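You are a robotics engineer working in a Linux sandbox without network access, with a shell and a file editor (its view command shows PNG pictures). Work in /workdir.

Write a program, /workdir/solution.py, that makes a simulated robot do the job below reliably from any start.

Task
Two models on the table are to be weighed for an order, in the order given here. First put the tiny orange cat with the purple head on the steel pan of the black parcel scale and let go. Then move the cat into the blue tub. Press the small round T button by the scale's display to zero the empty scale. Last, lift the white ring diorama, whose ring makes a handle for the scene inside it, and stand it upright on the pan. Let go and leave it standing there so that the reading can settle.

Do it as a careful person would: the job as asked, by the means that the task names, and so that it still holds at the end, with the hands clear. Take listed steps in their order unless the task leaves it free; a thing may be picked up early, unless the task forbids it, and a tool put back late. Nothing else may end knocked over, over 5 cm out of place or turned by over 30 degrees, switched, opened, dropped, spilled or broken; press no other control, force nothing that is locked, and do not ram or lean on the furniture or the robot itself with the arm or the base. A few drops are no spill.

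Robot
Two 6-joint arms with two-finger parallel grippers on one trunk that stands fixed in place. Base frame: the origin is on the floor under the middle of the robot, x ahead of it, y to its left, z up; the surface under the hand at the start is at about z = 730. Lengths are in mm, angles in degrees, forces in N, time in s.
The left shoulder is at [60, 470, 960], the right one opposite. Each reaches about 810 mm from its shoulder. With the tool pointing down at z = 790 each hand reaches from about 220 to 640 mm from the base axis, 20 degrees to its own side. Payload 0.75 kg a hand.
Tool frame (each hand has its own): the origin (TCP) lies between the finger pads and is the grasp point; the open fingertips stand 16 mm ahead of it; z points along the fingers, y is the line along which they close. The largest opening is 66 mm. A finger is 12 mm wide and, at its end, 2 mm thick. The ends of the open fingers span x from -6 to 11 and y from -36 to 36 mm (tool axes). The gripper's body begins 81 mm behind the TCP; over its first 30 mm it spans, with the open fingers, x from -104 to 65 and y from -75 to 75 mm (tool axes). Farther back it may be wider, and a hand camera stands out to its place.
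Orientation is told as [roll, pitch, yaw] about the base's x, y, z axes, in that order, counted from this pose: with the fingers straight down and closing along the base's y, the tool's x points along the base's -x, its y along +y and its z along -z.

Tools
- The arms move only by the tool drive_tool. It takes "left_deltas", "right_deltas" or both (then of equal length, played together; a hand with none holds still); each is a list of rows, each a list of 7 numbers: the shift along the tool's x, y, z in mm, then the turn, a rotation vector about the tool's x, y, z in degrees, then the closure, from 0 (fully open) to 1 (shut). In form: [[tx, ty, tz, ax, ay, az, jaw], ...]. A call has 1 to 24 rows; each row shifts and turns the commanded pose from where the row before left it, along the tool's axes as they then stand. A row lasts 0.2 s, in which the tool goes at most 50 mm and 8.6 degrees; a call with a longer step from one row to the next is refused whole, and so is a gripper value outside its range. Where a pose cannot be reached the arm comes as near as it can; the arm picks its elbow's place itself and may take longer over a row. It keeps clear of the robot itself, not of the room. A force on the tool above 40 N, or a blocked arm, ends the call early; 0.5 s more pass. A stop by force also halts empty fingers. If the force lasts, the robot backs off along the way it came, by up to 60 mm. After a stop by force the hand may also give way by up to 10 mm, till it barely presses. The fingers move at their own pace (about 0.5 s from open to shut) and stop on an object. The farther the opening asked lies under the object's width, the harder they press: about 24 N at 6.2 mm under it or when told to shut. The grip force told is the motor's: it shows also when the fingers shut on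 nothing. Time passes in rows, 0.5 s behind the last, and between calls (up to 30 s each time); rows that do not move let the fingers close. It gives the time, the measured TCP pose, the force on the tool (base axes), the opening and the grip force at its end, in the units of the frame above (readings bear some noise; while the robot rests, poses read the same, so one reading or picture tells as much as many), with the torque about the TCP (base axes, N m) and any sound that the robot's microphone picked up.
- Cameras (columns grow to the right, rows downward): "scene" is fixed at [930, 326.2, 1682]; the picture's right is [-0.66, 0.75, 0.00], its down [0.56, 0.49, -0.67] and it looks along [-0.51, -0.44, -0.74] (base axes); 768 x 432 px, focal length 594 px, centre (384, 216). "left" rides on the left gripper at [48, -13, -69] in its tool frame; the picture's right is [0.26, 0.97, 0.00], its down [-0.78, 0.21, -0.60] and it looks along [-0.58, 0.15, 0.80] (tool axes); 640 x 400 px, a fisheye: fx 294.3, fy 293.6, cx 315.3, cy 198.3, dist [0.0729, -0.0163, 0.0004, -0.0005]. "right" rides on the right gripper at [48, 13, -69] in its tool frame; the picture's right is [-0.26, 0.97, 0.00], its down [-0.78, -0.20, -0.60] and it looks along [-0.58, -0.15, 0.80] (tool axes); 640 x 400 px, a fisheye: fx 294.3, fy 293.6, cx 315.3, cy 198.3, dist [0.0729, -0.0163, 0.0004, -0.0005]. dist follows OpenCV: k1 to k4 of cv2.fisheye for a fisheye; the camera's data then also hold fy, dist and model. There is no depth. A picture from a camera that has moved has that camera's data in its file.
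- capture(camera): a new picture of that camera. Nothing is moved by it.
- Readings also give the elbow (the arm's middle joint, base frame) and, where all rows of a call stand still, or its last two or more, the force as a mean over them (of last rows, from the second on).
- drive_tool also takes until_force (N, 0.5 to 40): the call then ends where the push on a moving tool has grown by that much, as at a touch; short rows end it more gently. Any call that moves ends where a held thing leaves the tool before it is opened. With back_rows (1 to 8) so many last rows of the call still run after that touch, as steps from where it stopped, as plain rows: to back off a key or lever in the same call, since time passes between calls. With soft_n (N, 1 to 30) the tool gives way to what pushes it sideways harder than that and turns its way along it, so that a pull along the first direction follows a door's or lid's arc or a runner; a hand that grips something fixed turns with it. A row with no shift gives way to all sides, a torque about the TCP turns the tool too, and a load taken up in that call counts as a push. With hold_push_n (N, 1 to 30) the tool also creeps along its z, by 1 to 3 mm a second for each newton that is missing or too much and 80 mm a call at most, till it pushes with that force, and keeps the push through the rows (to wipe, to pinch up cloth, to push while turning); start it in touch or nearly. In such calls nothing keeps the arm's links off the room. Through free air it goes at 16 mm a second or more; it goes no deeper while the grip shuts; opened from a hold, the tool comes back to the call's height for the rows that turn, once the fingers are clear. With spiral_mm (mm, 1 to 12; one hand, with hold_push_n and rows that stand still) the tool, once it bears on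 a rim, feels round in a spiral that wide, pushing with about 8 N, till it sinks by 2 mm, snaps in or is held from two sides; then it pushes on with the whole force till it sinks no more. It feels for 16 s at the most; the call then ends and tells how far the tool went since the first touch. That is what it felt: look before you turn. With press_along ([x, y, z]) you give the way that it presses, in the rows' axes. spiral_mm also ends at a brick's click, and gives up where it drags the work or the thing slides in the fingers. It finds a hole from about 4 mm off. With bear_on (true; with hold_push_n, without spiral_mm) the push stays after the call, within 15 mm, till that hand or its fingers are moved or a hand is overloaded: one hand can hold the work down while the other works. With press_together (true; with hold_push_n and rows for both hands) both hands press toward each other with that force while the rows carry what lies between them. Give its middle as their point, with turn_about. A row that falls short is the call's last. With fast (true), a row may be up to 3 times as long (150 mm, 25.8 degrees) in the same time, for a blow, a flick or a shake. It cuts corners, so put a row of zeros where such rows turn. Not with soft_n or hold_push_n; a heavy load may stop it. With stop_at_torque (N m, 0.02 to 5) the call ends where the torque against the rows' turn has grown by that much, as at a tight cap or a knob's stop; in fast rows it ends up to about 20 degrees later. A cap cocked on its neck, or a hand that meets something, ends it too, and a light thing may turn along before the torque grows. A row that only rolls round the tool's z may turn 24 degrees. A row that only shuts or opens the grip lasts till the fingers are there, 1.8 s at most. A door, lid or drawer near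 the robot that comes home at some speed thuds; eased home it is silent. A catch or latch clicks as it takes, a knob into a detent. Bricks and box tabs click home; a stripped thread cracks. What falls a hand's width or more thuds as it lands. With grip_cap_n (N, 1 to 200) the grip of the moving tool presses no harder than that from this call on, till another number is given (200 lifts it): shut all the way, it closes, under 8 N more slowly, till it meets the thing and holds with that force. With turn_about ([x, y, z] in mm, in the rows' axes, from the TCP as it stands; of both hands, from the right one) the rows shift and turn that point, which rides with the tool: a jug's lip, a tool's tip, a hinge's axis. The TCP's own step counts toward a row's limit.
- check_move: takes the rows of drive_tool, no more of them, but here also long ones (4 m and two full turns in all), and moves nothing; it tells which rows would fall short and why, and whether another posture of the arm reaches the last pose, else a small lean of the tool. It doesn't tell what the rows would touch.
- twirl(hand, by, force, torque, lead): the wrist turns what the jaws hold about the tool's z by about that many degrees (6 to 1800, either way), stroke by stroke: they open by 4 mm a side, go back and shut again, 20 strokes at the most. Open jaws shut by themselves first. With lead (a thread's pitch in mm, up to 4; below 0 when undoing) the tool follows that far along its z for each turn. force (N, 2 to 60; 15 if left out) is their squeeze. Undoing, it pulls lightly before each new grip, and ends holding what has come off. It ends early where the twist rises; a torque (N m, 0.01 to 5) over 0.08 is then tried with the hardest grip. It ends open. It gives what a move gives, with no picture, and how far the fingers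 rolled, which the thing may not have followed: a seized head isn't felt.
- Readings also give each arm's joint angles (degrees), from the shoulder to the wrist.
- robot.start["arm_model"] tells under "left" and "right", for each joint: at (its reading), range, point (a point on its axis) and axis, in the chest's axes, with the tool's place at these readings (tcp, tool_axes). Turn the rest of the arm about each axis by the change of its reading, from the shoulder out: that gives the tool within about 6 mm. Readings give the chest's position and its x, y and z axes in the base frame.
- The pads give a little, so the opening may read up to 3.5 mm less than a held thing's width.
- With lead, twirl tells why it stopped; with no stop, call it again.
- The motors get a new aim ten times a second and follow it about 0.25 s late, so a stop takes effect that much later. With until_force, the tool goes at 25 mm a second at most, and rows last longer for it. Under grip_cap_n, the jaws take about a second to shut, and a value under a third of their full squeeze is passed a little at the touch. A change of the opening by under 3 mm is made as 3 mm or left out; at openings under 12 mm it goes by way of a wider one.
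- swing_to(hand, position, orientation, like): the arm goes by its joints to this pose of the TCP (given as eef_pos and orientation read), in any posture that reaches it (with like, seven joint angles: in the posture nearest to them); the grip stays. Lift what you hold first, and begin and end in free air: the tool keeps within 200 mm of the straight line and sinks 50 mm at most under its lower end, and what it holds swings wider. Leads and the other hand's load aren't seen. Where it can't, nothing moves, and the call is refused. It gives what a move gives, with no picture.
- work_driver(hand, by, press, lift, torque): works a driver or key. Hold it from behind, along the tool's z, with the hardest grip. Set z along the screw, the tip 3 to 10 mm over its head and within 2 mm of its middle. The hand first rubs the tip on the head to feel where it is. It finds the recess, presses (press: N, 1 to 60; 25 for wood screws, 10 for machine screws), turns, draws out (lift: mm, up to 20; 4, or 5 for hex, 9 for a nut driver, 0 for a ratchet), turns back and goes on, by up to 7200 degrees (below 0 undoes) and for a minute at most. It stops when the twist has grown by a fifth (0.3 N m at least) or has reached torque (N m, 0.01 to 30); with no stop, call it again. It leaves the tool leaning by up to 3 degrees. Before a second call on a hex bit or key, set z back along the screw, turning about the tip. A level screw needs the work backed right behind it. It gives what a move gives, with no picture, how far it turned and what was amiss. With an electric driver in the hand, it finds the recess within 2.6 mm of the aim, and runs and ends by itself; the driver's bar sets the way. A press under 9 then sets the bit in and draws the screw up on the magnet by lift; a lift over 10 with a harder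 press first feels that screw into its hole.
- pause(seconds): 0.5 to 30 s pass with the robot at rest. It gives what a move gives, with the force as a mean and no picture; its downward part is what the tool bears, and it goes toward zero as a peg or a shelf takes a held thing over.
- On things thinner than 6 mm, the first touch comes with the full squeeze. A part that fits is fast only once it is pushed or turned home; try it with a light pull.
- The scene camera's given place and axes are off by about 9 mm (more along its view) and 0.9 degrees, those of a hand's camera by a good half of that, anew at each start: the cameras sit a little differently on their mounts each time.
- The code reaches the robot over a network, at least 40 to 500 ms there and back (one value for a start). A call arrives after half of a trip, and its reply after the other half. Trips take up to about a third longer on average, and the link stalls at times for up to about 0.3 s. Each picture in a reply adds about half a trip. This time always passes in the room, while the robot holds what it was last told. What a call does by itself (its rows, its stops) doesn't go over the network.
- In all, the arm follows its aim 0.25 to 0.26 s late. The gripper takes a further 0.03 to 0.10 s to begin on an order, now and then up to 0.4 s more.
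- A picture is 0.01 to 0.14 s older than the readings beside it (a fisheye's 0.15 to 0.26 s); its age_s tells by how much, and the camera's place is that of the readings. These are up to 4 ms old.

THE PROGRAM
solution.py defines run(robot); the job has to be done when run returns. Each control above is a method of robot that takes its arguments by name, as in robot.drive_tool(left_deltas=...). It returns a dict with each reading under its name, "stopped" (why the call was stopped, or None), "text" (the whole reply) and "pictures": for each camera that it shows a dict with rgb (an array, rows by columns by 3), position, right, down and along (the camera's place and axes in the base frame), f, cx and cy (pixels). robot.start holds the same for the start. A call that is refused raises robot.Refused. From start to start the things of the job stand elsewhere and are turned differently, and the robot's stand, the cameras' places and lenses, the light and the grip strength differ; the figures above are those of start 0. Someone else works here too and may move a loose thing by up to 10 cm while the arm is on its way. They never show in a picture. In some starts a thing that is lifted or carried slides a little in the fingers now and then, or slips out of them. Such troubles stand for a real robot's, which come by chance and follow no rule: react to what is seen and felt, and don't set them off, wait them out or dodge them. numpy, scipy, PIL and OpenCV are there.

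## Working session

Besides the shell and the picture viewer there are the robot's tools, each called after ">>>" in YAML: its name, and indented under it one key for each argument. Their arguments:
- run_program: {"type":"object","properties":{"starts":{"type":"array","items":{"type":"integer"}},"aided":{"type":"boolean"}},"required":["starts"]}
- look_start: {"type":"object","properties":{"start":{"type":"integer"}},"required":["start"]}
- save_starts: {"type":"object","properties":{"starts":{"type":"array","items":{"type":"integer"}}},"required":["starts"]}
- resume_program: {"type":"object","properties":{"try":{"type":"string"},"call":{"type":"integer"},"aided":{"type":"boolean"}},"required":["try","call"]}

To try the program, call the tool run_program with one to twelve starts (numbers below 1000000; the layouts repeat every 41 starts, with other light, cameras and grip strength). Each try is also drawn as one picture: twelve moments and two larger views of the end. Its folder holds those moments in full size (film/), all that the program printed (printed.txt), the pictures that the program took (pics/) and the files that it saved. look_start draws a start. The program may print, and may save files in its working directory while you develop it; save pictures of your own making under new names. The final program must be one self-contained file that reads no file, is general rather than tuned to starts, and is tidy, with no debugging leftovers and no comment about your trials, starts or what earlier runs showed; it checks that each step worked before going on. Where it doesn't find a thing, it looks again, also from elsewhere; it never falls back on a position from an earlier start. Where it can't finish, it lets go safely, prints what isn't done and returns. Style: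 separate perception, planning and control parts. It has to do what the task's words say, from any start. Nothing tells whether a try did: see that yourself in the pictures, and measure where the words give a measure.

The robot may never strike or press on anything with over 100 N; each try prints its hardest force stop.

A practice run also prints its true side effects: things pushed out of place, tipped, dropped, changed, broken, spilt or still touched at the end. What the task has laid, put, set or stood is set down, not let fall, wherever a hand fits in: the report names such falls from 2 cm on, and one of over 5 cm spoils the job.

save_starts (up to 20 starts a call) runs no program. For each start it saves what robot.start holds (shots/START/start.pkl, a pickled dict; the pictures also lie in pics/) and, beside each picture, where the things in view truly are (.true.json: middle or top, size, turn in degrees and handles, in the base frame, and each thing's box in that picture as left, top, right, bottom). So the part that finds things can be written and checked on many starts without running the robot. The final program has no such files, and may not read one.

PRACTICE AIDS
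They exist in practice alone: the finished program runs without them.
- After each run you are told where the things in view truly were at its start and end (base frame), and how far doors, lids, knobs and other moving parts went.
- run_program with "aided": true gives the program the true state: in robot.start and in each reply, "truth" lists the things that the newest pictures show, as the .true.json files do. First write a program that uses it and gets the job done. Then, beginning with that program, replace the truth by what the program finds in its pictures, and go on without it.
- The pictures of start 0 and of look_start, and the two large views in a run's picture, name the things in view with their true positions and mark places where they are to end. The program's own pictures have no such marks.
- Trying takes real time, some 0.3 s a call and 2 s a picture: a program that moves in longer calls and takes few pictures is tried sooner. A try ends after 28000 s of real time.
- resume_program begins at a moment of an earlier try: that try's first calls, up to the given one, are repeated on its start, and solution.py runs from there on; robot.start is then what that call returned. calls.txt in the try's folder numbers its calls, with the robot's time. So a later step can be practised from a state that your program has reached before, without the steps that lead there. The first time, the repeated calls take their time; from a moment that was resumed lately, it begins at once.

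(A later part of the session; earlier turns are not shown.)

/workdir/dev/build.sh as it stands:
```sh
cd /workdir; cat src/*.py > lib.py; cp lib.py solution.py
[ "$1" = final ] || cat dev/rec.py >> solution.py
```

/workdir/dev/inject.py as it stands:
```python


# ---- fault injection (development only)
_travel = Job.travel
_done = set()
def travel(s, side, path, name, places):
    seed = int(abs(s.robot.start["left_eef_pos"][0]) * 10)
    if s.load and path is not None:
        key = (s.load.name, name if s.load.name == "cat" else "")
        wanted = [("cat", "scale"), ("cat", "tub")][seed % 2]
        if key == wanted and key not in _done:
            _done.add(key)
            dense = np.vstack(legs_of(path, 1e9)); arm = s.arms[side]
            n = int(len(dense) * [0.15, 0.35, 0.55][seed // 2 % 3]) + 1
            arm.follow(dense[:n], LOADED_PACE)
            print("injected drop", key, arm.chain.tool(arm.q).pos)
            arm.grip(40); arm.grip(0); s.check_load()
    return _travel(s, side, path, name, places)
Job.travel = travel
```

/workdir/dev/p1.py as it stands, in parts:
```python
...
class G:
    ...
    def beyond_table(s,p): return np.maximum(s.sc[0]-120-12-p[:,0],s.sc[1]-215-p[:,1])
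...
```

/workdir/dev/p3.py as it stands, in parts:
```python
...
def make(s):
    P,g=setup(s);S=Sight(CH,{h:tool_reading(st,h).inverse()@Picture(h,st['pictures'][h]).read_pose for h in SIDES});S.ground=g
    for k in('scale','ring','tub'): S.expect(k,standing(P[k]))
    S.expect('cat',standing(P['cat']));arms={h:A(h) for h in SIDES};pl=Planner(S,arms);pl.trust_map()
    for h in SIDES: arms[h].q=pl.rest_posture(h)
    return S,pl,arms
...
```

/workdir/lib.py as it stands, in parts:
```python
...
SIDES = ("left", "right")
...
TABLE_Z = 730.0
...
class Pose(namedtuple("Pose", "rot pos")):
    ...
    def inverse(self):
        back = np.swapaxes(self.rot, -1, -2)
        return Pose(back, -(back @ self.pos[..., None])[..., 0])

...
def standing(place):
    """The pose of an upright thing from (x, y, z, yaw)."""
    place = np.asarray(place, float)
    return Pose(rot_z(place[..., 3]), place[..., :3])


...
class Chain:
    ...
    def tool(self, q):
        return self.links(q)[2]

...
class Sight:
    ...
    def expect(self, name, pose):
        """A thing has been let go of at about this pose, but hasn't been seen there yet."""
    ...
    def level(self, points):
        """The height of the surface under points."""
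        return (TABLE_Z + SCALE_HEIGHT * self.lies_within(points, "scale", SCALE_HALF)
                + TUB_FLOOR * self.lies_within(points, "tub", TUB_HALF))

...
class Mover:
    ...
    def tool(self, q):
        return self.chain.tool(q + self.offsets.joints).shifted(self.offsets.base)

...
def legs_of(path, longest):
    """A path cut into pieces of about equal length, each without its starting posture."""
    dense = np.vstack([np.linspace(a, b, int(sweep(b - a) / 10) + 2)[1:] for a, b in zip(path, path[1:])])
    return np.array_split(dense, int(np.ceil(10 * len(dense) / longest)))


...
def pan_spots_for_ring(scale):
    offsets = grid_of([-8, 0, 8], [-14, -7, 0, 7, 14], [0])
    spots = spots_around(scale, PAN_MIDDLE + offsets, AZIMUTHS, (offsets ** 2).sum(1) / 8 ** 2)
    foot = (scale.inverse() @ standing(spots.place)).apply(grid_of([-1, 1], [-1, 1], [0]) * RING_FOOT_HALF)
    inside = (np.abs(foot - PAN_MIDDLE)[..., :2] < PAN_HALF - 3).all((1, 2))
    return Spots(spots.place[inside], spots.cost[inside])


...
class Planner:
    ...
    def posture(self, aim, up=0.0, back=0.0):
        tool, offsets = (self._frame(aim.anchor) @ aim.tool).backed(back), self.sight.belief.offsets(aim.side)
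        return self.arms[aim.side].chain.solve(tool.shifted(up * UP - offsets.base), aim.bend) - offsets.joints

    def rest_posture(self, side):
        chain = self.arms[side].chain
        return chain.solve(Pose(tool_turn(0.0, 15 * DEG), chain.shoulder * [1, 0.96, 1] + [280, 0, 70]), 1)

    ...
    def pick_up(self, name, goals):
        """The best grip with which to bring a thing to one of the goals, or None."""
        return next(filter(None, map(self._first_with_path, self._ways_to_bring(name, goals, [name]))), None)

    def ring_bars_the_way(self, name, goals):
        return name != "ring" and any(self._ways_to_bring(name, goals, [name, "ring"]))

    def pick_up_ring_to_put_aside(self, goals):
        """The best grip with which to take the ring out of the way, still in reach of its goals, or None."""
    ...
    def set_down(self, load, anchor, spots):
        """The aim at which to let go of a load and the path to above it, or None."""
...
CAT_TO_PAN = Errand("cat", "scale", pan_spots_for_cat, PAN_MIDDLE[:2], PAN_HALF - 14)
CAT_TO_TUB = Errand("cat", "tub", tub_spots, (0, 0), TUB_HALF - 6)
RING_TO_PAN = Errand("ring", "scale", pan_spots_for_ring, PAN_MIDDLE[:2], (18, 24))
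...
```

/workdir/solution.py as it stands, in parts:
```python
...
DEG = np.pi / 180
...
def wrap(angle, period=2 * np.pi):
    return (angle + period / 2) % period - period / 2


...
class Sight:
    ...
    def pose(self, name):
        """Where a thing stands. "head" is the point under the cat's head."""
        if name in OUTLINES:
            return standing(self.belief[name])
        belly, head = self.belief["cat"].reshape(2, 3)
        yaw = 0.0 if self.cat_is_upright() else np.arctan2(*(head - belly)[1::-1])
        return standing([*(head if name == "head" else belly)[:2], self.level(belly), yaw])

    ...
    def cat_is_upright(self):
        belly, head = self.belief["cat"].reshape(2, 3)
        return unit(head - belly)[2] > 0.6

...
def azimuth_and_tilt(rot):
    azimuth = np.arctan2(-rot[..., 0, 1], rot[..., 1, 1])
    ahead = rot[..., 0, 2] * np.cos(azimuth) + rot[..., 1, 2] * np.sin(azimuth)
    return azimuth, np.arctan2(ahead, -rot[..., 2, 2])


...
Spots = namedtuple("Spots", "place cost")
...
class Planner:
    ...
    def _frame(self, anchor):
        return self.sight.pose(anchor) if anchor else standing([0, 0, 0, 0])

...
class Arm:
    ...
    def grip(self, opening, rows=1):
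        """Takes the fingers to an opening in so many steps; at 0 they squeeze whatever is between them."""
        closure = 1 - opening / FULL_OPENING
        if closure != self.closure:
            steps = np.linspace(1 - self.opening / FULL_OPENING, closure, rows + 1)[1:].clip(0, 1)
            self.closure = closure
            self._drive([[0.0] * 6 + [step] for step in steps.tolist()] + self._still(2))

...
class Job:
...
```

```bash
cd /workdir && OMP_NUM_THREADS=1 timeout 500 python3 dev/p3.py 1 5 18 2>&1 | tail; cat dev/rec.py; ls runs | tail -20
```

```text
 1 | C r t  5 e 49 | H r t-30 e 36 h-14 | R r t 50 e 44 34s
 5 | C r t 45 e 54 | H r t-25 e 36 h-15 | R l t 65 e 40 28s
18 | H l t 40 e 44 | C r t 20 e 46 h-15 | R r t-15 e 45 62s


# ---- development recorder
import pickle, time, traceback, functools
np.set_printoptions(precision=1, suppress=True, linewidth=220)
_LOG, _NOTES, _T0, _NOW = [], [], time.time(), dict(t=0, n=0, truth={})
def note(*a):
    _NOTES.append("[%d t%.0f] " % (_NOW["n"], _NOW["t"]) + " ".join(map(str, a)))
def _pack(r):
    r = dict(r)
    if r.get("pictures"):
        r["pictures"] = {c: dict(p, rgb=cv2.imencode(".png", np.asarray(p["rgb"]))[1]) for c, p in r["pictures"].items()}
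    return r
class _Rec:
    def __init__(s, robot):
        s._r, s.start, s.Refused = robot, robot.start, robot.Refused
        _LOG.append(("start", {}, _pack(robot.start)))
    def __getattr__(s, name):
        def call(**kw):
            _NOW["n"] += 1
            try:
                r = getattr(s._r, name)(**kw)
            except s.Refused as e:
                _LOG.append((name, kw, str(e))); note("REFUSED", name, e); raise
            _LOG.append((name, kw, _pack(r))); _NOW["t"] = r.get("time_s", _NOW["t"])
            if r.get("stopped"): note("STOPPED", r["stopped"])
            for line in r["text"].splitlines():
                if "sound" in line or "hear" in line: note("SOUND", line)
            if name == "capture": _NOW["truth"] = {t["name"]: t for t in reversed(r.get("truth") or [])}
            return r
        return call
_NAMES = dict(scale="parcel scale", ring="ring diorama", tub="sorting tub", cat="model cat")
def _trace(cls, name, after):
    f = getattr(cls, name)
    @functools.wraps(f)
    def g(s, *a, **k):
        t = time.time()
        try: r = f(s, *a, **k)
        except Setback as e:
            note("setback in", name, e); raise
        note(name, after(s, r, *a, **k), "(%.1fs)" % (time.time() - t) if cls is Planner else "")
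        return r
    setattr(cls, name, g)
def _seen(s, r, pic, held=None):
    out = pic.camera + " ff%d" % s.finger_fits.get(pic.camera, 0)
    for n in r:
        t = _NOW["truth"].get(_NAMES[n]); p = s.pose(n)
        out += " %s%s" % (n, "*" if len(s.sightings[n]) == 1 else "")
        out += str(p.pos[:2] - t["centre"][:2]) if t else str(p.pos[:2].round())
        if n == "cat": out += "" if s.cat_is_upright() else "LYING"
    return out
def _az(pl, aim):
    t = pl._frame(aim.anchor) @ aim.tool
    return "%s pos %s az/tilt %s q %s" % (aim.side, t.pos, np.array(azimuth_and_tilt(t.rot)) / DEG, pl.posture(aim) / DEG)
_trace(Sight, "digest", _seen)
_trace(Arm, "follow", lambda s, r, path, pace: "%s pace %d err %s F %s elbow %.0f w %.1f" % (s.side, pace, s.chain.tool(s.q).pos - s.chain.tool(np.atleast_2d(path)[-1]).pos, np.array(s.reply[s.side + "_wrist_force"]).round(), s.q[2] / DEG, s.opening))
_trace(Arm, "lower", lambda s, r, p, room: "%d steps, room %.1f, at %.1f of first, %.1f over last" % (len(p), room, _ho(s, p[0]), _ho(s, p[-1])))
_trace(Arm, "grip", lambda s, r, o, rows=1: "%s %d -> %.1f" % (s.side, o, s.opening))
for _n in ("pick_up", "pick_up_ring_to_put_aside"): _trace(Planner, _n, lambda s, r, *a: r and r[1].handling.anchor + " " + _az(s, r[0]) + (" RELAY" if r[1].relay else ""))
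_trace(Planner, "set_down", lambda s, r, *a: r and _az(s, r[0]) + " nodes %d" % len(r[1]))
_trace(Planner, "press", lambda s, r: r and _az(s, r))
_trace(Planner, "view", lambda s, r, side, t, d: "%s %s -> %s" % (side, t, None if r is None else r / DEG))
_trace(Planner, "path", lambda s, r, side, *a: "%s %s" % (side, "NONE" if r is None else len(r)))
_run = run
def run(robot):
    try:
        _run(_Rec(robot))
    except Exception:
        print(traceback.format_exc()[-1500:])
    finally:
        print("calls %d, pictures %d, t %.0f, real %.0f" % (_NOW["n"], sum(c[0] == "capture" for c in _LOG), _NOW["t"], time.time() - _T0))
        if not getattr(robot, "__dict__", {}).get("replay"):
            pickle.dump(_LOG, open("log.pkl", "wb")); open("notes.txt", "w").write("\n".join(_NOTES) + "\n")
_ho = Arm._height_over
def _height_over(s, q):
    r = _ho(s, q)
    if _NOW.get("ho") != _NOW["n"]: _NOW["ho"] = _NOW["n"]; note("   feel over %.1f z %.1f Fz %.1f" % (r, s.chain.tool(s.q).pos[2], s.reply[s.side + "_wrist_force"][2]))
    return r
Arm._height_over = _height_over
025_start164
025_start169
025_start173
025_start175
025_start177
025_start178
025_start181
025_start183
026_start137
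026_start139
026_start141
026_start143
026_start145
026_start147
026_start148
026_start149
026_start150
026_start151
026_start152
026_start163
```

```bash
cd /workdir && cat src/a_geometry.py
```

```text
"""Weigh two models: cat onto the scale, cat into the tub, zero the scale, ring onto the scale.

Parts: geometry (kinematics, shapes), perception (pictures to poses), planning (grasps and
paths), control (moving the arms) and the job itself. Lengths are in mm, angles in radians.
"""
from collections import deque, namedtuple

import cv2
import numpy as np
from scipy import ndimage
from scipy.sparse.csgraph import dijkstra
from scipy.spatial.transform import Rotation

# ======================================================================================
# Geometry
# ======================================================================================

SIDES = ("left", "right")
DEG = np.pi / 180
UP = np.array([0.0, 0.0, 1.0])
TOOL_DOWN = np.diag([-1.0, 1.0, -1.0])
TABLE_Z = 730.0
FULL_OPENING = 66.0


def rot_about(axis, angle):
    """Rotation matrices about coordinate axis 0, 1 or 2, for an array of angles."""
    angle = np.asarray(angle, float)
    i, j = (axis + 1) % 3, (axis + 2) % 3
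    rot = np.zeros(angle.shape + (3, 3))
    rot[..., axis, axis] = 1
    rot[..., i, i] = rot[..., j, j] = np.cos(angle)
    rot[..., j, i] = np.sin(angle)
    rot[..., i, j] = -np.sin(angle)
    return rot


def rot_y(angle):
    return rot_about(1, angle)


def rot_z(angle):
    return rot_about(2, angle)


def rot_of_vector(vector):
    return Rotation.from_rotvec(vector).as_matrix()


def vector_of_rot(rot):
    return Rotation.from_matrix(rot).as_rotvec()


def nearest_rotation(matrix):
    u, _, vt = np.linalg.svd(matrix)
    return u @ vt


def unit(vectors):
    vectors = np.asarray(vectors, float)
    return vectors / (np.linalg.norm(vectors, axis=-1, keepdims=True) + 1e-12)


def wrap(angle, period=2 * np.pi):
    return (angle + period / 2) % period - period / 2


def grid_of(*axes):
    """All combinations of the given values, one combination a row."""
    return np.stack(np.meshgrid(*axes, indexing="ij"), -1).reshape(-1, len(axes)).astype(float)


class Pose(namedtuple("Pose", "rot pos")):
    """A rigid placement, or an array of them."""

    def __matmul__(self, other):
        return Pose(self.rot @ other.rot, (self.rot @ other.pos[..., None])[..., 0] + self.pos)

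    def inverse(self):
        back = np.swapaxes(self.rot, -1, -2)
        return Pose(back, -(back @ self.pos[..., None])[..., 0])

    def apply(self, points):
        return points @ np.swapaxes(self.rot, -1, -2) + self.pos[..., None, :]

    def shifted(self, offset):
        return Pose(self.rot, self.pos + offset)

    def backed(self, distance):
        """The pose drawn back along its own z."""
        return self.shifted(-distance * self.rot[..., 2])

    def pick(self, index):
        return Pose(self.rot[index], self.pos[index])

    @property
    def yaw(self):
        return np.arctan2(self.rot[..., 1, 0], self.rot[..., 0, 0])


def standing(place):
    """The pose of an upright thing from (x, y, z, yaw)."""
    place = np.asarray(place, float)
    return Pose(rot_z(place[..., 3]), place[..., :3])


def nudge(six):
    """A pose from a rotation vector and a shift."""
    return Pose(rot_of_vector(six[:3]), np.asarray(six[3:], float))


def tool_reading(reply, side):
    turn = Rotation.from_euler("xyz", reply[side + "_orientation"], degrees=True)
    return Pose(turn.as_matrix() @ TOOL_DOWN, np.array(reply[side + "_eef_pos"], float))


class Chain:
    """Kinematics of one arm: waist, shoulder, elbow, forearm roll, wrist pitch, wrist roll."""

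    USED_JOINTS = [0, 1, 3, 4, 5, 6]
    LIMIT_MARGIN = 5 * DEG
    LEAST_ELBOW_BEND = 15 * DEG
    WRIST_BEND = (8 * DEG, 110 * DEG)

    def __init__(self, model, chest):
        point, axis, at, span = (np.array(model[key], float)[self.USED_JOINTS]
                                 for key in ("point", "axis", "at", "range"))
        tool = Pose(nearest_rotation(np.array(model["tool_axes"]).T), np.array(model["tcp"]) + chest)
        self.shoulder = point[1] + chest
        self.upper = np.linalg.norm(point[2] - point[1])
        self.fore = np.linalg.norm(point[4] - point[2])
        self.hand = np.linalg.norm(tool.pos - chest - point[4])
        q = self.solve(tool, 1)
        self.sign = np.sign((self.joint_axes(q) * axis).sum(1))
        self.zero = q - self.sign * at * DEG
        ends = np.sort(self.zero[:, None] + self.sign[:, None] * span * DEG, axis=1)
        self.low, self.high = ends[:, 0] + self.LIMIT_MARGIN, ends[:, 1] - self.LIMIT_MARGIN
        self.low[2], self.high[4] = self.LEAST_ELBOW_BEND, self.WRIST_BEND[1]

    def angles(self, reading):
        return self.zero + self.sign * np.array(reading, float)[self.USED_JOINTS] * DEG

    def links(self, q):
        """Poses of the forearm (at the elbow), the wrist link (at the wrist) and the tool."""
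        waist = rot_z(q[..., 0])
        elbow = self.shoulder + self.upper * (waist @ rot_y(q[..., 1]))[..., 2]
        fore = waist @ rot_y(q[..., 1] + q[..., 2]) @ rot_z(q[..., 3])
        wrist = elbow + self.fore * fore[..., 2]
        bent = fore @ rot_y(q[..., 4])
        tool = Pose(bent @ rot_z(q[..., 5]), wrist + self.hand * bent[..., 2])
        return Pose(fore, elbow), Pose(bent, wrist), tool

    def tool(self, q):
        return self.links(q)[2]

    def joint_axes(self, q):
        fore, bent, _ = self.links(q)
        level = rot_z(q[0])[:, 1]
        return np.array([UP, level, level, fore.rot[:, 2], fore.rot[:, 1], bent.rot[:, 2]])

    def solve(self, tool, bend):
        """Joint angles for tool poses, with the wrist bent to the side that `bend` (+1 or -1) names."""
        reach = tool.pos - self.hand * tool.rot[..., 2] - self.shoulder
        waist = np.arctan2(reach[..., 1], reach[..., 0])
        cosine = ((reach ** 2).sum(-1) - self.upper ** 2 - self.fore ** 2) / (2 * self.upper * self.fore)
        elbow = np.arccos(np.clip(cosine, -1, 1))
        shoulder = (np.arctan2(np.hypot(reach[..., 0], reach[..., 1]), reach[..., 2])
                    - np.arctan2(self.fore * np.sin(elbow), self.upper + self.fore * np.cos(elbow)))
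        rest = np.swapaxes(rot_z(waist) @ rot_y(shoulder + elbow), -1, -2) @ tool.rot
        return np.stack([waist, shoulder, elbow, np.arctan2(bend * rest[..., 1, 2], bend * rest[..., 0, 2]),
                         bend * np.arccos(np.clip(rest[..., 2, 2], -1, 1)),
                         np.arctan2(bend * rest[..., 2, 1], -bend * rest[..., 2, 0])], -1)

    def slack(self, q):
        """How far the joints are from their limits and from a straight wrist (below 0: no good)."""
        return np.minimum(np.minimum(q - self.low, self.high - q).min(-1), np.abs(q[..., 4]) - self.WRIST_BEND[0])
```

```bash
cd /workdir && sh dev/build.sh && cat dev/inject.py >> solution.py && cat >> solution.py <<'EOF'

_src = Planner._sources
_takes = []
def _sources(s, handling):
    r = _src(s, handling)
    if handling.thing == "cat" and not s.sight.cat_is_upright() and len(_takes) < 1:
        keep = r.cost > (35 / 14) ** 2
        r = Spots(r.place[keep], 0 * r.cost[keep])
    return r
Planner._sources = _sources
_take = Job.take
def take(s, grip):
    lying = grip[1].name == "cat" and not s.sight.cat_is_upright()
    if lying:
        t = s.planner._frame(grip[0].anchor) @ grip[0].tool
        print("lying cat, askew %.0f" % (wrap(azimuth_and_tilt(t.rot)[0] - s.sight.pose("cat").yaw, np.pi) / DEG))
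    try:
        _take(s, grip)
    finally:
        if lying and s.load: _takes.append(1); print("  opening", s.arms[grip[0].side].opening)
Job.take = take
EOF
python3 -c "import solution"
```

```text
(no output)
```

>>> run_program:
  starts: [2,7,11,22,29,35]
  aided: true

```text
start 2: the program ran to its end; ended at 519 s after 213 calls; force stops 0; side effects: none; picture: runs/027_start2/film.png
truly, at the start (base frame, mm): model cat middle [423.0, 107.0, 750.0], turned -165.0 degrees; parcel scale pan top [438.0, -170.0, 748.0], turned -90.0 degrees; sorting tub middle [680.0, -291.0, 770.0], turned 11.0 degrees; parcel scale tare button middle [334.0, -225.0, 749.0], slid to -0.0 (shut 0.0, open 2.0); ring diorama middle [547.0, 4.0, 829.0], turned 8.0 degrees; model mushroom middle [465.0, 173.0, 761.0], turned -105.0 degrees; model turtle middle [386.0, 192.0, 738.0], turned -121.0 degrees; parcel scale middle [420.0, -170.0, 739.0], turned -90.0 degrees; model penguin middle [385.0, 250.0, 747.0], turned -144.0 degrees; model frog middle [450.0, 240.0, 745.0], turned -142.0 degrees; model crystal middle [495.0, 279.0, 751.0], turned -139.0 degrees; first jointed lizard sixth link middle [610.0, 152.0, 735.0], turned to -14.0 degrees (shut -30.0, open 30.0); second jointed lizard sixth link middle [645.0, 120.0, 735.0], turned to -14.0 degrees (shut -30.0, open 30.0); first jointed lizard fifth link middle [638.0, 164.0, 736.0], turned to -22.0 degrees (shut -30.0, open 30.0); second jointed lizard fifth link middle [672.0, 121.0, 735.0], turned to -22.0 degrees (shut -30.0, open 30.0); first jointed lizard fourth link middle [660.0, 183.0, 736.0], turned to -16.0 degrees (shut -30.0, open 30.0)
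truly, at the end (base frame, mm): model cat middle [700.0, -262.0, 745.0], turned -132.0 degrees; parcel scale pan top [438.0, -170.0, 748.0], turned -90.0 degrees; sorting tub middle [681.0, -291.0, 770.0], turned 11.0 degrees; parcel scale tare button middle [334.0, -225.0, 749.0], slid to -0.0 (shut 0.0, open 2.0); ring diorama middle [436.0, -167.0, 847.0], turned -60.0 degrees; model penguin middle [385.0, 250.0, 747.0], turned -144.0 degrees; model crystal middle [495.0, 279.0, 751.0], turned -139.0 degrees; model frog middle [450.0, 240.0, 745.0], turned -142.0 degrees; model turtle middle [386.0, 192.0, 738.0], turned -121.0 degrees; model mushroom middle [465.0, 173.0, 761.0], turned -105.0 degrees; parcel scale middle [420.0, -170.0, 739.0], turned -90.0 degrees
truly, parts that move: parcel scale tare button slides from 0 (shut) to 2 (open) mm: -0 at the start, -0 to 2 on the way, -0 at the end; first jointed lizard sixth link turns from -30 (shut) to 30 (open) degrees: -14 at the start, -14 to -14 on the way, -14 at the end; second jointed lizard sixth link turns from -30 (shut) to 30 (open) degrees: -14 at the start, -14 to -14 on the way, -14 at the end; first jointed lizard fifth link turns from -30 (shut) to 30 (open) degrees: -22 at the start, -22 to -22 on the way, -22 at the end; second jointed lizard fifth link turns from -30 (shut) to 30 (open) degrees: -22 at the start, -22 to -22 on the way, -22 at the end; first jointed lizard fourth link turns from -30 (shut) to 30 (open) degrees: -16 at the start, -16 to -16 on the way, -16 at the end; first jointed lizard third link turns from -30 (shut) to 30 (open) degrees: 8 at the start, 8 to 8 on the way, 8 at the end; first jointed lizard second link turns from -30 (shut) to 30 (open) degrees: 18 at the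 start, 18 to 18 on the way, 18 at the end
Trying again: the cat is not where it was
injected drop ('cat', 'tub') [ 495.8 -169.2  842.4]
Trying again: the cat is not between the fingers
Trying again: the cat is not where it was
lying cat, askew 40
  opening 26.3
Trying again: the cat is not where it was
calls 213, pictures 66, t 519, real 820

start 7: the program ran to its end; ended at 613 s after 245 calls; force stops 0; side effects: none; picture: runs/027_start7/film.png
truly, at the start (base frame, mm): model cat middle [325.0, 127.0, 750.0], turned 139.0 degrees; parcel scale pan top [438.0, -170.0, 748.0], turned -90.0 degrees; sorting tub middle [711.0, -217.0, 770.0], turned -88.0 degrees; parcel scale tare button middle [334.0, -225.0, 749.0], slid to -0.0 (shut 0.0, open 2.0); ring diorama middle [432.0, -5.0, 829.0], turned -174.0 degrees; parcel scale middle [420.0, -170.0, 739.0], turned -90.0 degrees; model turtle middle [386.0, 192.0, 738.0], turned -121.0 degrees; model mushroom middle [465.0, 173.0, 761.0], turned -105.0 degrees; model penguin middle [385.0, 250.0, 747.0], turned -144.0 degrees; model frog middle [450.0, 240.0, 745.0], turned -142.0 degrees; model crystal middle [495.0, 279.0, 751.0], turned -139.0 degrees
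truly, at the end (base frame, mm): model cat middle [677.0, -222.0, 754.0], turned -76.0 degrees; parcel scale pan top [438.0, -170.0, 748.0], turned -90.0 degrees; sorting tub middle [711.0, -217.0, 770.0], turned -88.0 degrees; parcel scale tare button middle [334.0, -225.0, 749.0], slid to -0.0 (shut 0.0, open 2.0); ring diorama middle [437.0, -169.0, 847.0], turned 119.0 degrees; model penguin middle [385.0, 250.0, 747.0], turned -144.0 degrees; model crystal middle [495.0, 279.0, 751.0], turned -139.0 degrees; model frog middle [450.0, 240.0, 745.0], turned -142.0 degrees; model turtle middle [386.0, 192.0, 738.0], turned -121.0 degrees; model mushroom middle [465.0, 173.0, 761.0], turned -105.0 degrees; parcel scale middle [420.0, -170.0, 739.0], turned -90.0 degrees
truly, parts that move: parcel scale tare button slides from 0 (shut) to 2 (open) mm: -0 at the start, -0 to 2 on the way, -0 at the end; first jointed lizard sixth link turns from -30 (shut) to 30 (open) degrees: -14 at the start, -14 to -14 on the way, -14 at the end; second jointed lizard sixth link turns from -30 (shut) to 30 (open) degrees: -14 at the start, -14 to -14 on the way, -14 at the end; first jointed lizard fifth link turns from -30 (shut) to 30 (open) degrees: -22 at the start, -22 to -22 on the way, -22 at the end; second jointed lizard fifth link turns from -30 (shut) to 30 (open) degrees: -22 at the start, -22 to -22 on the way, -22 at the end; first jointed lizard fourth link turns from -30 (shut) to 30 (open) degrees: -16 at the start, -16 to -16 on the way, -16 at the end; first jointed lizard third link turns from -30 (shut) to 30 (open) degrees: 8 at the start, 8 to 8 on the way, 8 at the end; second jointed lizard fourth link turns from -30 (shut) to 30 (open) degrees: -16 at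 the start, -16 to -16 on the way, -16 at the end
injected drop ('cat', 'scale') [382.3  80.2 888.2]
Trying again: the cat is not between the fingers
calls 245, pictures 75, t 613, real 1013

start 11: the program ran to its end; ended at 537 s after 215 calls; force stops 0; side effects: model cat was let fall 3 cm into its place; picture: runs/027_start11/film.png
truly, at the start (base frame, mm): model cat middle [343.0, 131.0, 750.0], turned -30.0 degrees; parcel scale pan top [438.0, -170.0, 748.0], turned -90.0 degrees; sorting tub middle [768.0, -272.0, 770.0], turned -109.0 degrees; parcel scale tare button middle [334.0, -225.0, 749.0], slid to -0.0 (shut 0.0, open 2.0); ring diorama middle [400.0, 37.0, 829.0], turned -5.0 degrees; parcel scale middle [420.0, -170.0, 739.0], turned -90.0 degrees; model mushroom middle [465.0, 173.0, 761.0], turned -105.0 degrees; model turtle middle [386.0, 192.0, 738.0], turned -121.0 degrees; model penguin middle [385.0, 250.0, 747.0], turned -144.0 degrees; model frog middle [450.0, 240.0, 745.0], turned -142.0 degrees
truly, at the end (base frame, mm): model cat middle [716.0, -279.0, 746.0], turned 82.0 degrees; parcel scale pan top [438.0, -170.0, 748.0], turned -90.0 degrees; sorting tub middle [768.0, -272.0, 770.0], turned -109.0 degrees; parcel scale tare button middle [334.0, -225.0, 749.0], slid to -0.0 (shut 0.0, open 2.0); ring diorama middle [438.0, -172.0, 847.0], turned -60.0 degrees; model penguin middle [385.0, 250.0, 747.0], turned -144.0 degrees; model frog middle [450.0, 240.0, 745.0], turned -142.0 degrees; model turtle middle [386.0, 192.0, 738.0], turned -121.0 degrees; model mushroom middle [465.0, 173.0, 761.0], turned -105.0 degrees; parcel scale middle [420.0, -170.0, 739.0], turned -90.0 degrees
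truly, parts that move: parcel scale tare button slides from 0 (shut) to 2 (open) mm: -0 at the start, -0 to 2 on the way, -0 at the end; first jointed lizard sixth link turns from -30 (shut) to 30 (open) degrees: -14 at the start, -14 to -14 on the way, -14 at the end; first jointed lizard fifth link turns from -30 (shut) to 30 (open) degrees: -22 at the start, -22 to -22 on the way, -22 at the end; first jointed lizard fourth link turns from -30 (shut) to 30 (open) degrees: -16 at the start, -16 to -16 on the way, -16 at the end; first jointed lizard third link turns from -30 (shut) to 30 (open) degrees: 8 at the start, 8 to 8 on the way, 8 at the end; first jointed lizard second link turns from -30 (shut) to 30 (open) degrees: 18 at the start, 18 to 18 on the way, 18 at the end; second jointed lizard sixth link turns from -30 (shut) to 30 (open) degrees: -14 at the start, -14 to -14 on the way, -14 at the end; second jointed lizard fifth link turns from -30 (shut) to 30 (open) degrees: -22 at the start, -22 to -22 on the way, -22 at the end
injected drop ('cat', 'tub') [ 449.2 -135.6  834.9]
Trying again: the cat is not between the fingers
lying cat, askew -40
  opening 21.2
calls 215, pictures 69, t 537, real 838

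start 22: the program ran to its end; ended at 453 s after 147 calls; force stops 0; side effects: cat on the floor; picture: runs/027_start22/film.png
truly, at the start (base frame, mm): model cat middle [319.0, 135.0, 750.0], turned -118.0 degrees; parcel scale pan top [438.0, -220.0, 748.0], turned -90.0 degrees; sorting tub middle [736.0, -299.0, 770.0], turned 38.0 degrees; parcel scale tare button middle [334.0, -275.0, 749.0], slid to -0.0 (shut 0.0, open 2.0); ring diorama middle [492.0, -34.0, 829.0], turned -43.0 degrees; parcel scale middle [420.0, -220.0, 739.0], turned -90.0 degrees; model turtle middle [386.0, 142.0, 738.0], turned -121.0 degrees; model mushroom middle [465.0, 123.0, 761.0], turned -105.0 degrees; model penguin middle [385.0, 200.0, 747.0], turned -144.0 degrees; model frog middle [450.0, 190.0, 745.0], turned -142.0 degrees; model crystal middle [495.0, 229.0, 751.0], turned -139.0 degrees
truly, at the end (base frame, mm): parcel scale pan top [438.0, -220.0, 748.0], turned -90.0 degrees; sorting tub middle [736.0, -299.0, 770.0], turned 38.0 degrees; parcel scale tare button middle [334.0, -275.0, 749.0], slid to -0.0 (shut 0.0, open 2.0); ring diorama middle [492.0, -34.0, 829.0], turned -43.0 degrees; parcel scale middle [420.0, -220.0, 739.0], turned -90.0 degrees; model penguin middle [385.0, 200.0, 747.0], turned -144.0 degrees; model crystal middle [495.0, 229.0, 751.0], turned -139.0 degrees; model frog middle [450.0, 190.0, 745.0], turned -142.0 degrees; model turtle middle [386.0, 142.0, 738.0], turned -121.0 degrees; model mushroom middle [465.0, 123.0, 761.0], turned -105.0 degrees
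truly, parts that move: parcel scale tare button slides from 0 (shut) to 2 (open) mm: -0 at the start, -0 to -0 on the way, -0 at the end; first jointed lizard sixth link turns from -30 (shut) to 30 (open) degrees: -14 at the start, -14 to -14 on the way, -14 at the end; first jointed lizard fifth link turns from -30 (shut) to 30 (open) degrees: -22 at the start, -22 to -22 on the way, -22 at the end; second jointed lizard sixth link turns from -30 (shut) to 30 (open) degrees: -14 at the start, -14 to -14 on the way, -14 at the end; second jointed lizard fifth link turns from -30 (shut) to 30 (open) degrees: -22 at the start, -22 to -22 on the way, -22 at the end; second jointed lizard fourth link turns from -30 (shut) to 30 (open) degrees: -16 at the start, -16 to -16 on the way, -16 at the end; first jointed lizard fourth link turns from -30 (shut) to 30 (open) degrees: -16 at the start, -16 to -16 on the way, -16 at the end; first jointed lizard third link turns from -30 (shut) to 30 (open) degrees: 8 at the start, 8 to 8 on the way, 8 at the end
injected drop ('cat', 'scale') [380.7 -54.8 868.9]
Trying again: the cat is not between the fingers
Not done (the cat can't be found): put the cat on the pan; move the cat into the tub; zero the scale; stand the ring on the pan.
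calls 147, pictures 53, t 453, real 653

start 29: the program ran to its end; ended at 458 s after 190 calls; force stops 0; side effects: none; picture: runs/027_start29/film.png
truly, at the start (base frame, mm): model cat middle [397.0, 51.0, 750.0], turned -45.0 degrees; parcel scale pan top [438.0, -170.0, 748.0], turned -90.0 degrees; sorting tub middle [717.0, -256.0, 770.0], turned 124.0 degrees; parcel scale tare button middle [334.0, -225.0, 749.0], slid to -0.0 (shut 0.0, open 2.0); ring diorama middle [554.0, 41.0, 829.0], turned 156.0 degrees; model mushroom middle [465.0, 173.0, 761.0], turned -105.0 degrees; model turtle middle [386.0, 192.0, 738.0], turned -121.0 degrees; parcel scale middle [420.0, -170.0, 739.0], turned -90.0 degrees; model penguin middle [385.0, 250.0, 747.0], turned -144.0 degrees; model frog middle [450.0, 240.0, 745.0], turned -142.0 degrees; model crystal middle [495.0, 279.0, 751.0], turned -139.0 degrees; first jointed lizard sixth link middle [610.0, 152.0, 735.0], turned to -14.0 degrees (shut -30.0, open 30.0); first jointed lizard fifth link middle [638.0, 164.0, 736.0], turned to -22.0 degrees (shut -30.0, open 30.0); first jointed lizard fourth link middle [660.0, 183.0, 736.0], turned to -16.0 degrees (shut -30.0, open 30.0)
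truly, at the end (base frame, mm): model cat middle [663.0, -267.0, 754.0], turned 67.0 degrees; parcel scale pan top [438.0, -170.0, 748.0], turned -90.0 degrees; sorting tub middle [717.0, -256.0, 770.0], turned 124.0 degrees; parcel scale tare button middle [334.0, -225.0, 749.0], slid to -0.0 (shut 0.0, open 2.0); ring diorama middle [429.0, -161.0, 847.0], turned 110.0 degrees; model penguin middle [385.0, 250.0, 747.0], turned -144.0 degrees; model crystal middle [495.0, 279.0, 751.0], turned -139.0 degrees; model frog middle [450.0, 240.0, 745.0], turned -142.0 degrees; model turtle middle [386.0, 192.0, 738.0], turned -121.0 degrees; model mushroom middle [465.0, 173.0, 761.0], turned -105.0 degrees; parcel scale middle [420.0, -170.0, 739.0], turned -90.0 degrees
truly, parts that move: parcel scale tare button slides from 0 (shut) to 2 (open) mm: -0 at the start, -0 to 2 on the way, -0 at the end; first jointed lizard sixth link turns from -30 (shut) to 30 (open) degrees: -14 at the start, -14 to -14 on the way, -14 at the end; first jointed lizard fifth link turns from -30 (shut) to 30 (open) degrees: -22 at the start, -22 to -22 on the way, -22 at the end; first jointed lizard fourth link turns from -30 (shut) to 30 (open) degrees: -16 at the start, -16 to -16 on the way, -16 at the end; first jointed lizard third link turns from -30 (shut) to 30 (open) degrees: 8 at the start, 8 to 8 on the way, 8 at the end; first jointed lizard second link turns from -30 (shut) to 30 (open) degrees: 18 at the start, 18 to 18 on the way, 18 at the end; second jointed lizard sixth link turns from -30 (shut) to 30 (open) degrees: -14 at the start, -14 to -14 on the way, -14 at the end; first jointed lizard first link turns from -30 (shut) to 30 (open) degrees: 14 at the start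, 14 to 14 on the way, 14 at the end
injected drop ('cat', 'scale') [397.   20.7 801.7]
Trying again: the cat is not between the fingers
calls 190, pictures 54, t 458, real 718

start 35: the program ran to its end; ended at 1019 s after 341 calls; force stops 0; side effects: none; picture: runs/027_start35/film.png
truly, at the start (base frame, mm): model cat middle [279.0, 262.0, 750.0], turned -14.0 degrees; parcel scale pan top [388.0, -170.0, 748.0], turned -90.0 degrees; sorting tub middle [676.0, -229.0, 770.0], turned 1.0 degrees; parcel scale tare button middle [284.0, -225.0, 749.0], slid to -0.0 (shut 0.0, open 2.0); ring diorama middle [396.0, -21.0, 829.0], turned -1.0 degrees; parcel scale middle [370.0, -170.0, 739.0], turned -90.0 degrees; model mushroom middle [415.0, 173.0, 761.0], turned -105.0 degrees; model turtle middle [336.0, 192.0, 738.0], turned -121.0 degrees; model penguin middle [335.0, 250.0, 747.0], turned -144.0 degrees; model frog middle [400.0, 240.0, 745.0], turned -142.0 degrees; model crystal middle [445.0, 279.0, 751.0], turned -139.0 degrees; first jointed lizard sixth link middle [560.0, 152.0, 735.0], turned to -14.0 degrees (shut -30.0, open 30.0)
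truly, at the end (base frame, mm): model cat middle [650.0, -273.0, 745.0], turned -126.0 degrees; parcel scale pan top [388.0, -170.0, 748.0], turned -90.0 degrees; sorting tub middle [676.0, -229.0, 770.0], turned 1.0 degrees; parcel scale tare button middle [284.0, -225.0, 749.0], slid to -0.0 (shut 0.0, open 2.0); ring diorama middle [390.0, -167.0, 847.0], turned -29.0 degrees; model crystal middle [445.0, 279.0, 751.0], turned -139.0 degrees; model penguin middle [335.0, 250.0, 747.0], turned -144.0 degrees; model frog middle [400.0, 240.0, 745.0], turned -142.0 degrees; model turtle middle [336.0, 192.0, 738.0], turned -121.0 degrees; model mushroom middle [415.0, 173.0, 761.0], turned -105.0 degrees; parcel scale middle [370.0, -170.0, 739.0], turned -90.0 degrees
truly, parts that move: parcel scale tare button slides from 0 (shut) to 2 (open) mm: -0 at the start, -0 to 2 on the way, -0 at the end; first jointed lizard sixth link turns from -30 (shut) to 30 (open) degrees: -14 at the start, -14 to -14 on the way, -14 at the end; first jointed lizard fifth link turns from -30 (shut) to 30 (open) degrees: -22 at the start, -22 to -22 on the way, -22 at the end; first jointed lizard third link turns from -30 (shut) to 30 (open) degrees: 8 at the start, 8 to 8 on the way, 8 at the end; first jointed lizard second link turns from -30 (shut) to 30 (open) degrees: 18 at the start, 18 to 18 on the way, 18 at the end; first jointed lizard fourth link turns from -30 (shut) to 30 (open) degrees: -16 at the start, -16 to -16 on the way, -16 at the end; second jointed lizard sixth link turns from -30 (shut) to 30 (open) degrees: -14 at the start, -14 to -14 on the way, -14 at the end; second jointed lizard fifth link turns from -30 (shut) to 30 (open) degrees: -22 at the start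, -22 to -22 on the way, -22 at the end
injected drop ('cat', 'tub') [ 457.5 -166.7  827. ]
Trying again: the cat is not between the fingers
Trying again: the cat is not where it was
lying cat, askew 50
  opening 26.6
Trying again: stopped in row 12 (right hand): the held thing left the tool; the commanded pose is now the measured one
lying cat, askew 0
  opening 21.4
Trying again: stopped in row 14 (right hand): the held thing left the tool; the commanded pose is now the measured one
Trying again: the cat is not where it was
calls 341, pictures 99, t 1018, real 1559
```

```bash
cd /workdir && cat dev/p1.py | head -30; cat > dev/p5.py <<'EOF'
# carry heights of the planner on true layouts
import sys,pickle,time;sys.path[:0]=['dev','.']
from p3 import *
for s in map(int,sys.argv[1:]):
    S,pl,arms=make(s);out='%2d'%s;t0=time.time()
    for e in(CAT_TO_PAN,CAT_TO_TUB,RING_TO_PAN):
        out+=' |'
        for leg in range(4):
            for h in SIDES: arms[h].q=pl.rest_posture(h);arms[h].opening=48 if e.thing=='cat' else 66
            r=pl.pick_up(e.thing,e.spots(S.pose(e.support)))
            if r is None and pl.ring_bars_the_way(e.thing,e.spots(S.pose(e.support))): r=pl.pick_up_ring_to_put_aside(pan_spots_for_ring(S.pose('scale'))) or r
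            if r is None: out+=' NOGRIP';break
            aim,load=r;H=load.handling;a=arms[aim.side];out+=' '+H.anchor[0].upper()
            a.q=pl.posture(aim,up=H.lift);a.opening=21 if load.name=='cat' else 44
            r=pl.set_down(load,None,load.relay) if load.relay else pl.set_down(load,e.support,e.spots(S.pose(e.support)))
            if r is None: out+=' NOPLACE';break
            aim,path=r;D=np.vstack(legs_of(path,1e9));f=(a.chain.tool(D)@load.in_tool).pos;h=f[:,2]-TABLE_Z
            out+='%s max%3.0f mean%3.0f len%4.0f edge%4.0f'%(aim.side[0],h.max(),h.mean(),10*len(D),-S.ground.beyond_table(f).max())
            p=pl._frame(aim.anchor)@aim.tool@H.hold(np.array(load.tilt)).inverse();S.expect(load.name,standing([*p.pos[:2],S.level(p.pos),p.yaw]))
            if not load.relay: break
    print(out,flush=True)
EOF
(OMP_NUM_THREADS=1 python3 dev/p5.py $(seq 0 2 40) > /tmp/p5a.txt 2>&1 &) ; OMP_NUM_THREADS=1 timeout 570 python3 dev/p5.py $(seq 1 2 40) > /tmp/p5b.txt 2>&1; sort -n /tmp/p5a.txt /tmp/p5b.txt
```

```text
import sys,pickle,time;sys.path[:0]=['dev','.']
from lib import *
np.set_printoptions(precision=0,suppress=True,linewidth=200)
L=pickle.load(open('dev/L.pkl','rb'));st=pickle.load(open('shots/0/start.pkl','rb'))
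CH={h:Chain(st['arm_model'][h],np.array(st['chest position'])) for h in SIDES}
Off=namedtuple('Off','joints base')(np.zeros(6),np.zeros(3))
class G:
    def __init__(s,T):
        sc=np.array(T['parcel scale']['centre'][:2]);s.sc=sc
        s.c=[(sc+p,r,h) for p,r,h in(((-34,362),24,25),((45,343),28,66),((-35,420),17,40),((30,410),24,36),((75,449),20,48))]
        s.tan=standing([*(sc+[350,190]),730,-145*DEG]).inverse()
    def clutter_distance(s,p):
        return np.min([np.hypot(np.maximum(np.linalg.norm(p[:,:2]-c,axis=1)-r,0),np.maximum(p[:,2]-730-h,0)) for c,r,h in s.c]+[ring_distance(s.tan.apply(p))],0)
    def beyond_table(s,p): return np.maximum(s.sc[0]-120-12-p[:,0],s.sc[1]-215-p[:,1])
    near_edge=property(lambda s:s.sc[0]-120)
def setup(s):
    T=L[s];P={k:np.r_[T[n]['centre'][:2],730,(T[n]['yaw']+(90 if k=='scale' else 0))*DEG] for k,n in dict(scale='parcel scale',ring='ring diorama',tub='sorting tub',cat='model cat').items()}
    return P,G(T)
if __name__=='__main__':
  rng=np.random.default_rng(0)
  for s in range(41):
    P,g=setup(s);th={k:standing(P[k]) for k in('scale','ring','tub')};none=Spheres.of(np.zeros((0,3)),1);out='%2d'%s;t0=time.time()
    pan=th['scale'].apply(PAN_MIDDLE[None])[0]
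    for name,src,goals,az in(('cat',P['cat'][:3],pan_spots('cat',th['scale']),AZIMUTHS),('cat',pan,tub_spots(th['tub']),AZIMUTHS),('ring',P['ring'][:3],pan_spots('ring',th['scale']),P['ring'][3]+np.array([0,np.pi]))):
        H=HANDLING[name];room=Room({k:v for k,v in th.items() if k!=name},g,835,none)
        sources=spots_around(standing([*src,0]),np.zeros((1,3)),az,[0])
        plans=sum([plan_transfers(Mover(h,CH[h],Off,room,H.opening),H,sources,goals) for h in SIDES],[])
        if not plans: out+=' | %-38s'%'NONE';continue
        p=min(plans,key=lambda p:p.cost);hold=H.hold(np.array(p.source.tilt))
        m=Mover(p.side,CH[p.side],Off,room,24 if name=='cat' else 44,H.body.placed(hold.inverse()))
 0 | Cl max 62 mean 56 len 540 edge  43 Cr max 68 mean 63 len 280 edge  83 | Hr max126 mean 90 len 400 edge 154 | Rr max 55 mean 45 len 330 edge 150
 1 | Cr max107 mean 85 len 350 edge  93 | Hr max128 mean 94 len 380 edge 121 | Rr max 83 mean 53 len 380 edge 150
 2 | Cl max106 mean 76 len 350 edge 100 | Cr max150 mean 99 len 440 edge  79 | Rr max 60 mean 47 len 250 edge 150
 3 | Cl max215 mean155 len 880 edge  34 | Cr max115 mean 89 len 520 edge 100 | Rr max 62 mean 51 len 280 edge 150
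 4 | Cr max 68 mean 62 len 360 edge  33 | Cr max202 mean121 len 470 edge 159 | Rl max 86 mean 62 len 290 edge 150
 5 | Cr max108 mean 81 len 380 edge  75 | Hr max147 mean 99 len 380 edge 139 | Rl max 96 mean 64 len 310 edge 150
 6 | Cr max 73 mean 64 len 310 edge  33 | Hr max127 mean 93 len 430 edge  92 | Rl max 86 mean 61 len 400 edge 150
 7 | Cr max252 mean168 len 570 edge  42 | Hr max138 mean 98 len 510 edge 156 | Rr max 57 mean 50 len 210 edge 147
 8 | Cr max 76 mean 71 len 400 edge  35 | Cr max150 mean100 len 430 edge 139 | Rl max 86 mean 61 len 500 edge 150
 9 | Hl max239 mean141 len 740 edge  35 | Cr max155 mean100 len 500 edge 119 | Rr max 60 mean 49 len 300 edge 150
10 | Cr max187 mean118 len 650 edge  24 | Hr max129 mean 95 len 410 edge 159 | Rr max101 mean 67 len 340 edge 150
11 | Cl max267 mean184 len1170 edge  58 | Hr max121 mean 87 len 440 edge 117 | Rr max 50 mean 44 len 230 edge 114
12 | Cr max117 mean 88 len 390 edge  47 | Cr max124 mean 91 len 460 edge 121 | Rl max 96 mean 64 len 320 edge 150
13 | Cr max 76 mean 70 len 340 edge  42 | Hr max133 mean 95 len 400 edge  97 | Rl max 32 mean 31 len 190 edge  82 Rr max 51 mean 48 len 310 edge  83
14 | Cl max 50 mean 50 len 290 edge  72 C NOPLACE | Cr max194 mean152 len 590 edge  71 | Rr max 59 mean 52 len 260 edge 141
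15 | Cr max186 mean122 len 630 edge  41 | Cr max124 mean 90 len 520 edge  97 | Rr max 54 mean 46 len 290 edge 150
16 | Cl max118 mean 81 len 520 edge  67 | Cr max150 mean 99 len 410 edge 118 | Rr max 60 mean 49 len 230 edge 150
17 | Hr max283 mean180 len 650 edge  41 | Hr max157 mean108 len 440 edge  93 | Rl max 32 mean 30 len 130 edge  82 Rr max 62 mean 52 len 330 edge  85
18 | Hl max271 mean163 len 830 edge  37 | Cr max122 mean 90 len 460 edge 117 | Rr max 61 mean 52 len 300 edge 120
19 | Cr max106 mean 83 len 360 edge  73 | Hr max156 mean105 len 430 edge 120 | Rr max 83 mean 54 len 350 edge 150
20 | Cr max145 mean103 len 510 edge  35 | Hr max152 mean100 len 480 edge 159 | Rr max 97 mean 67 len 370 edge 150
21 | Cr max106 mean 84 len 620 edge  84 | Cr max125 mean 93 len 570 edge 153 | Rl max 32 mean 29 len 290 edge 102 Rr max 63 mean 54 len 370 edge 105
22 | Cr max161 mean104 len 570 edge  33 | Hr max129 mean 97 len 380 edge 149 | Rl max 32 mean 29 len 240 edge  82 Rr max 63 mean 53 len 340 edge  86
23 | Cr max104 mean 72 len 400 edge  31 | Hr max137 mean 97 len 380 edge 135 | Rl max 75 mean 56 len 380 edge 150
24 | Cl max242 mean174 len 920 edge 119 | Hr max178 mean110 len 440 edge 140 | Rl max 70 mean 53 len 310 edge 150
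25 | Cr max147 mean104 len 420 edge  43 | Hr max150 mean 99 len 380 edge 160 | Rr max 59 mean 47 len 260 edge 150
26 | Cl max 74 mean 62 len 550 edge  39 | Hr max141 mean 93 len 470 edge 105 | Rl max 96 mean 64 len 340 edge 150
27 | Cr max230 mean148 len 450 edge 125 | Hr max200 mean122 len 480 edge 114 | Rr max 59 mean 48 len 240 edge 150
28 | Cr max104 mean 71 len 370 edge  44 | Cr max125 mean 88 len 430 edge 159 | Rl max 46 mean 34 len 340 edge  82 Rr max 51 mean 48 len 310 edge  83
29 | Cr max 68 mean 54 len 270 edge 112 | Cr max126 mean 87 len 450 edge 102 | Rl max 66 mean 57 len 340 edge 142
31 | Cl max269 mean157 len 840 edge  30 | Hr max121 mean 86 len 390 edge 120 | Rl max 59 mean 52 len 490 edge 139
33 | Cl max 51 mean 51 len 260 edge  46 Cr max191 mean128 len 460 edge  83 | Hr max131 mean 87 len 450 edge  58 | Rr max 57 mean 47 len 260 edge 150
```

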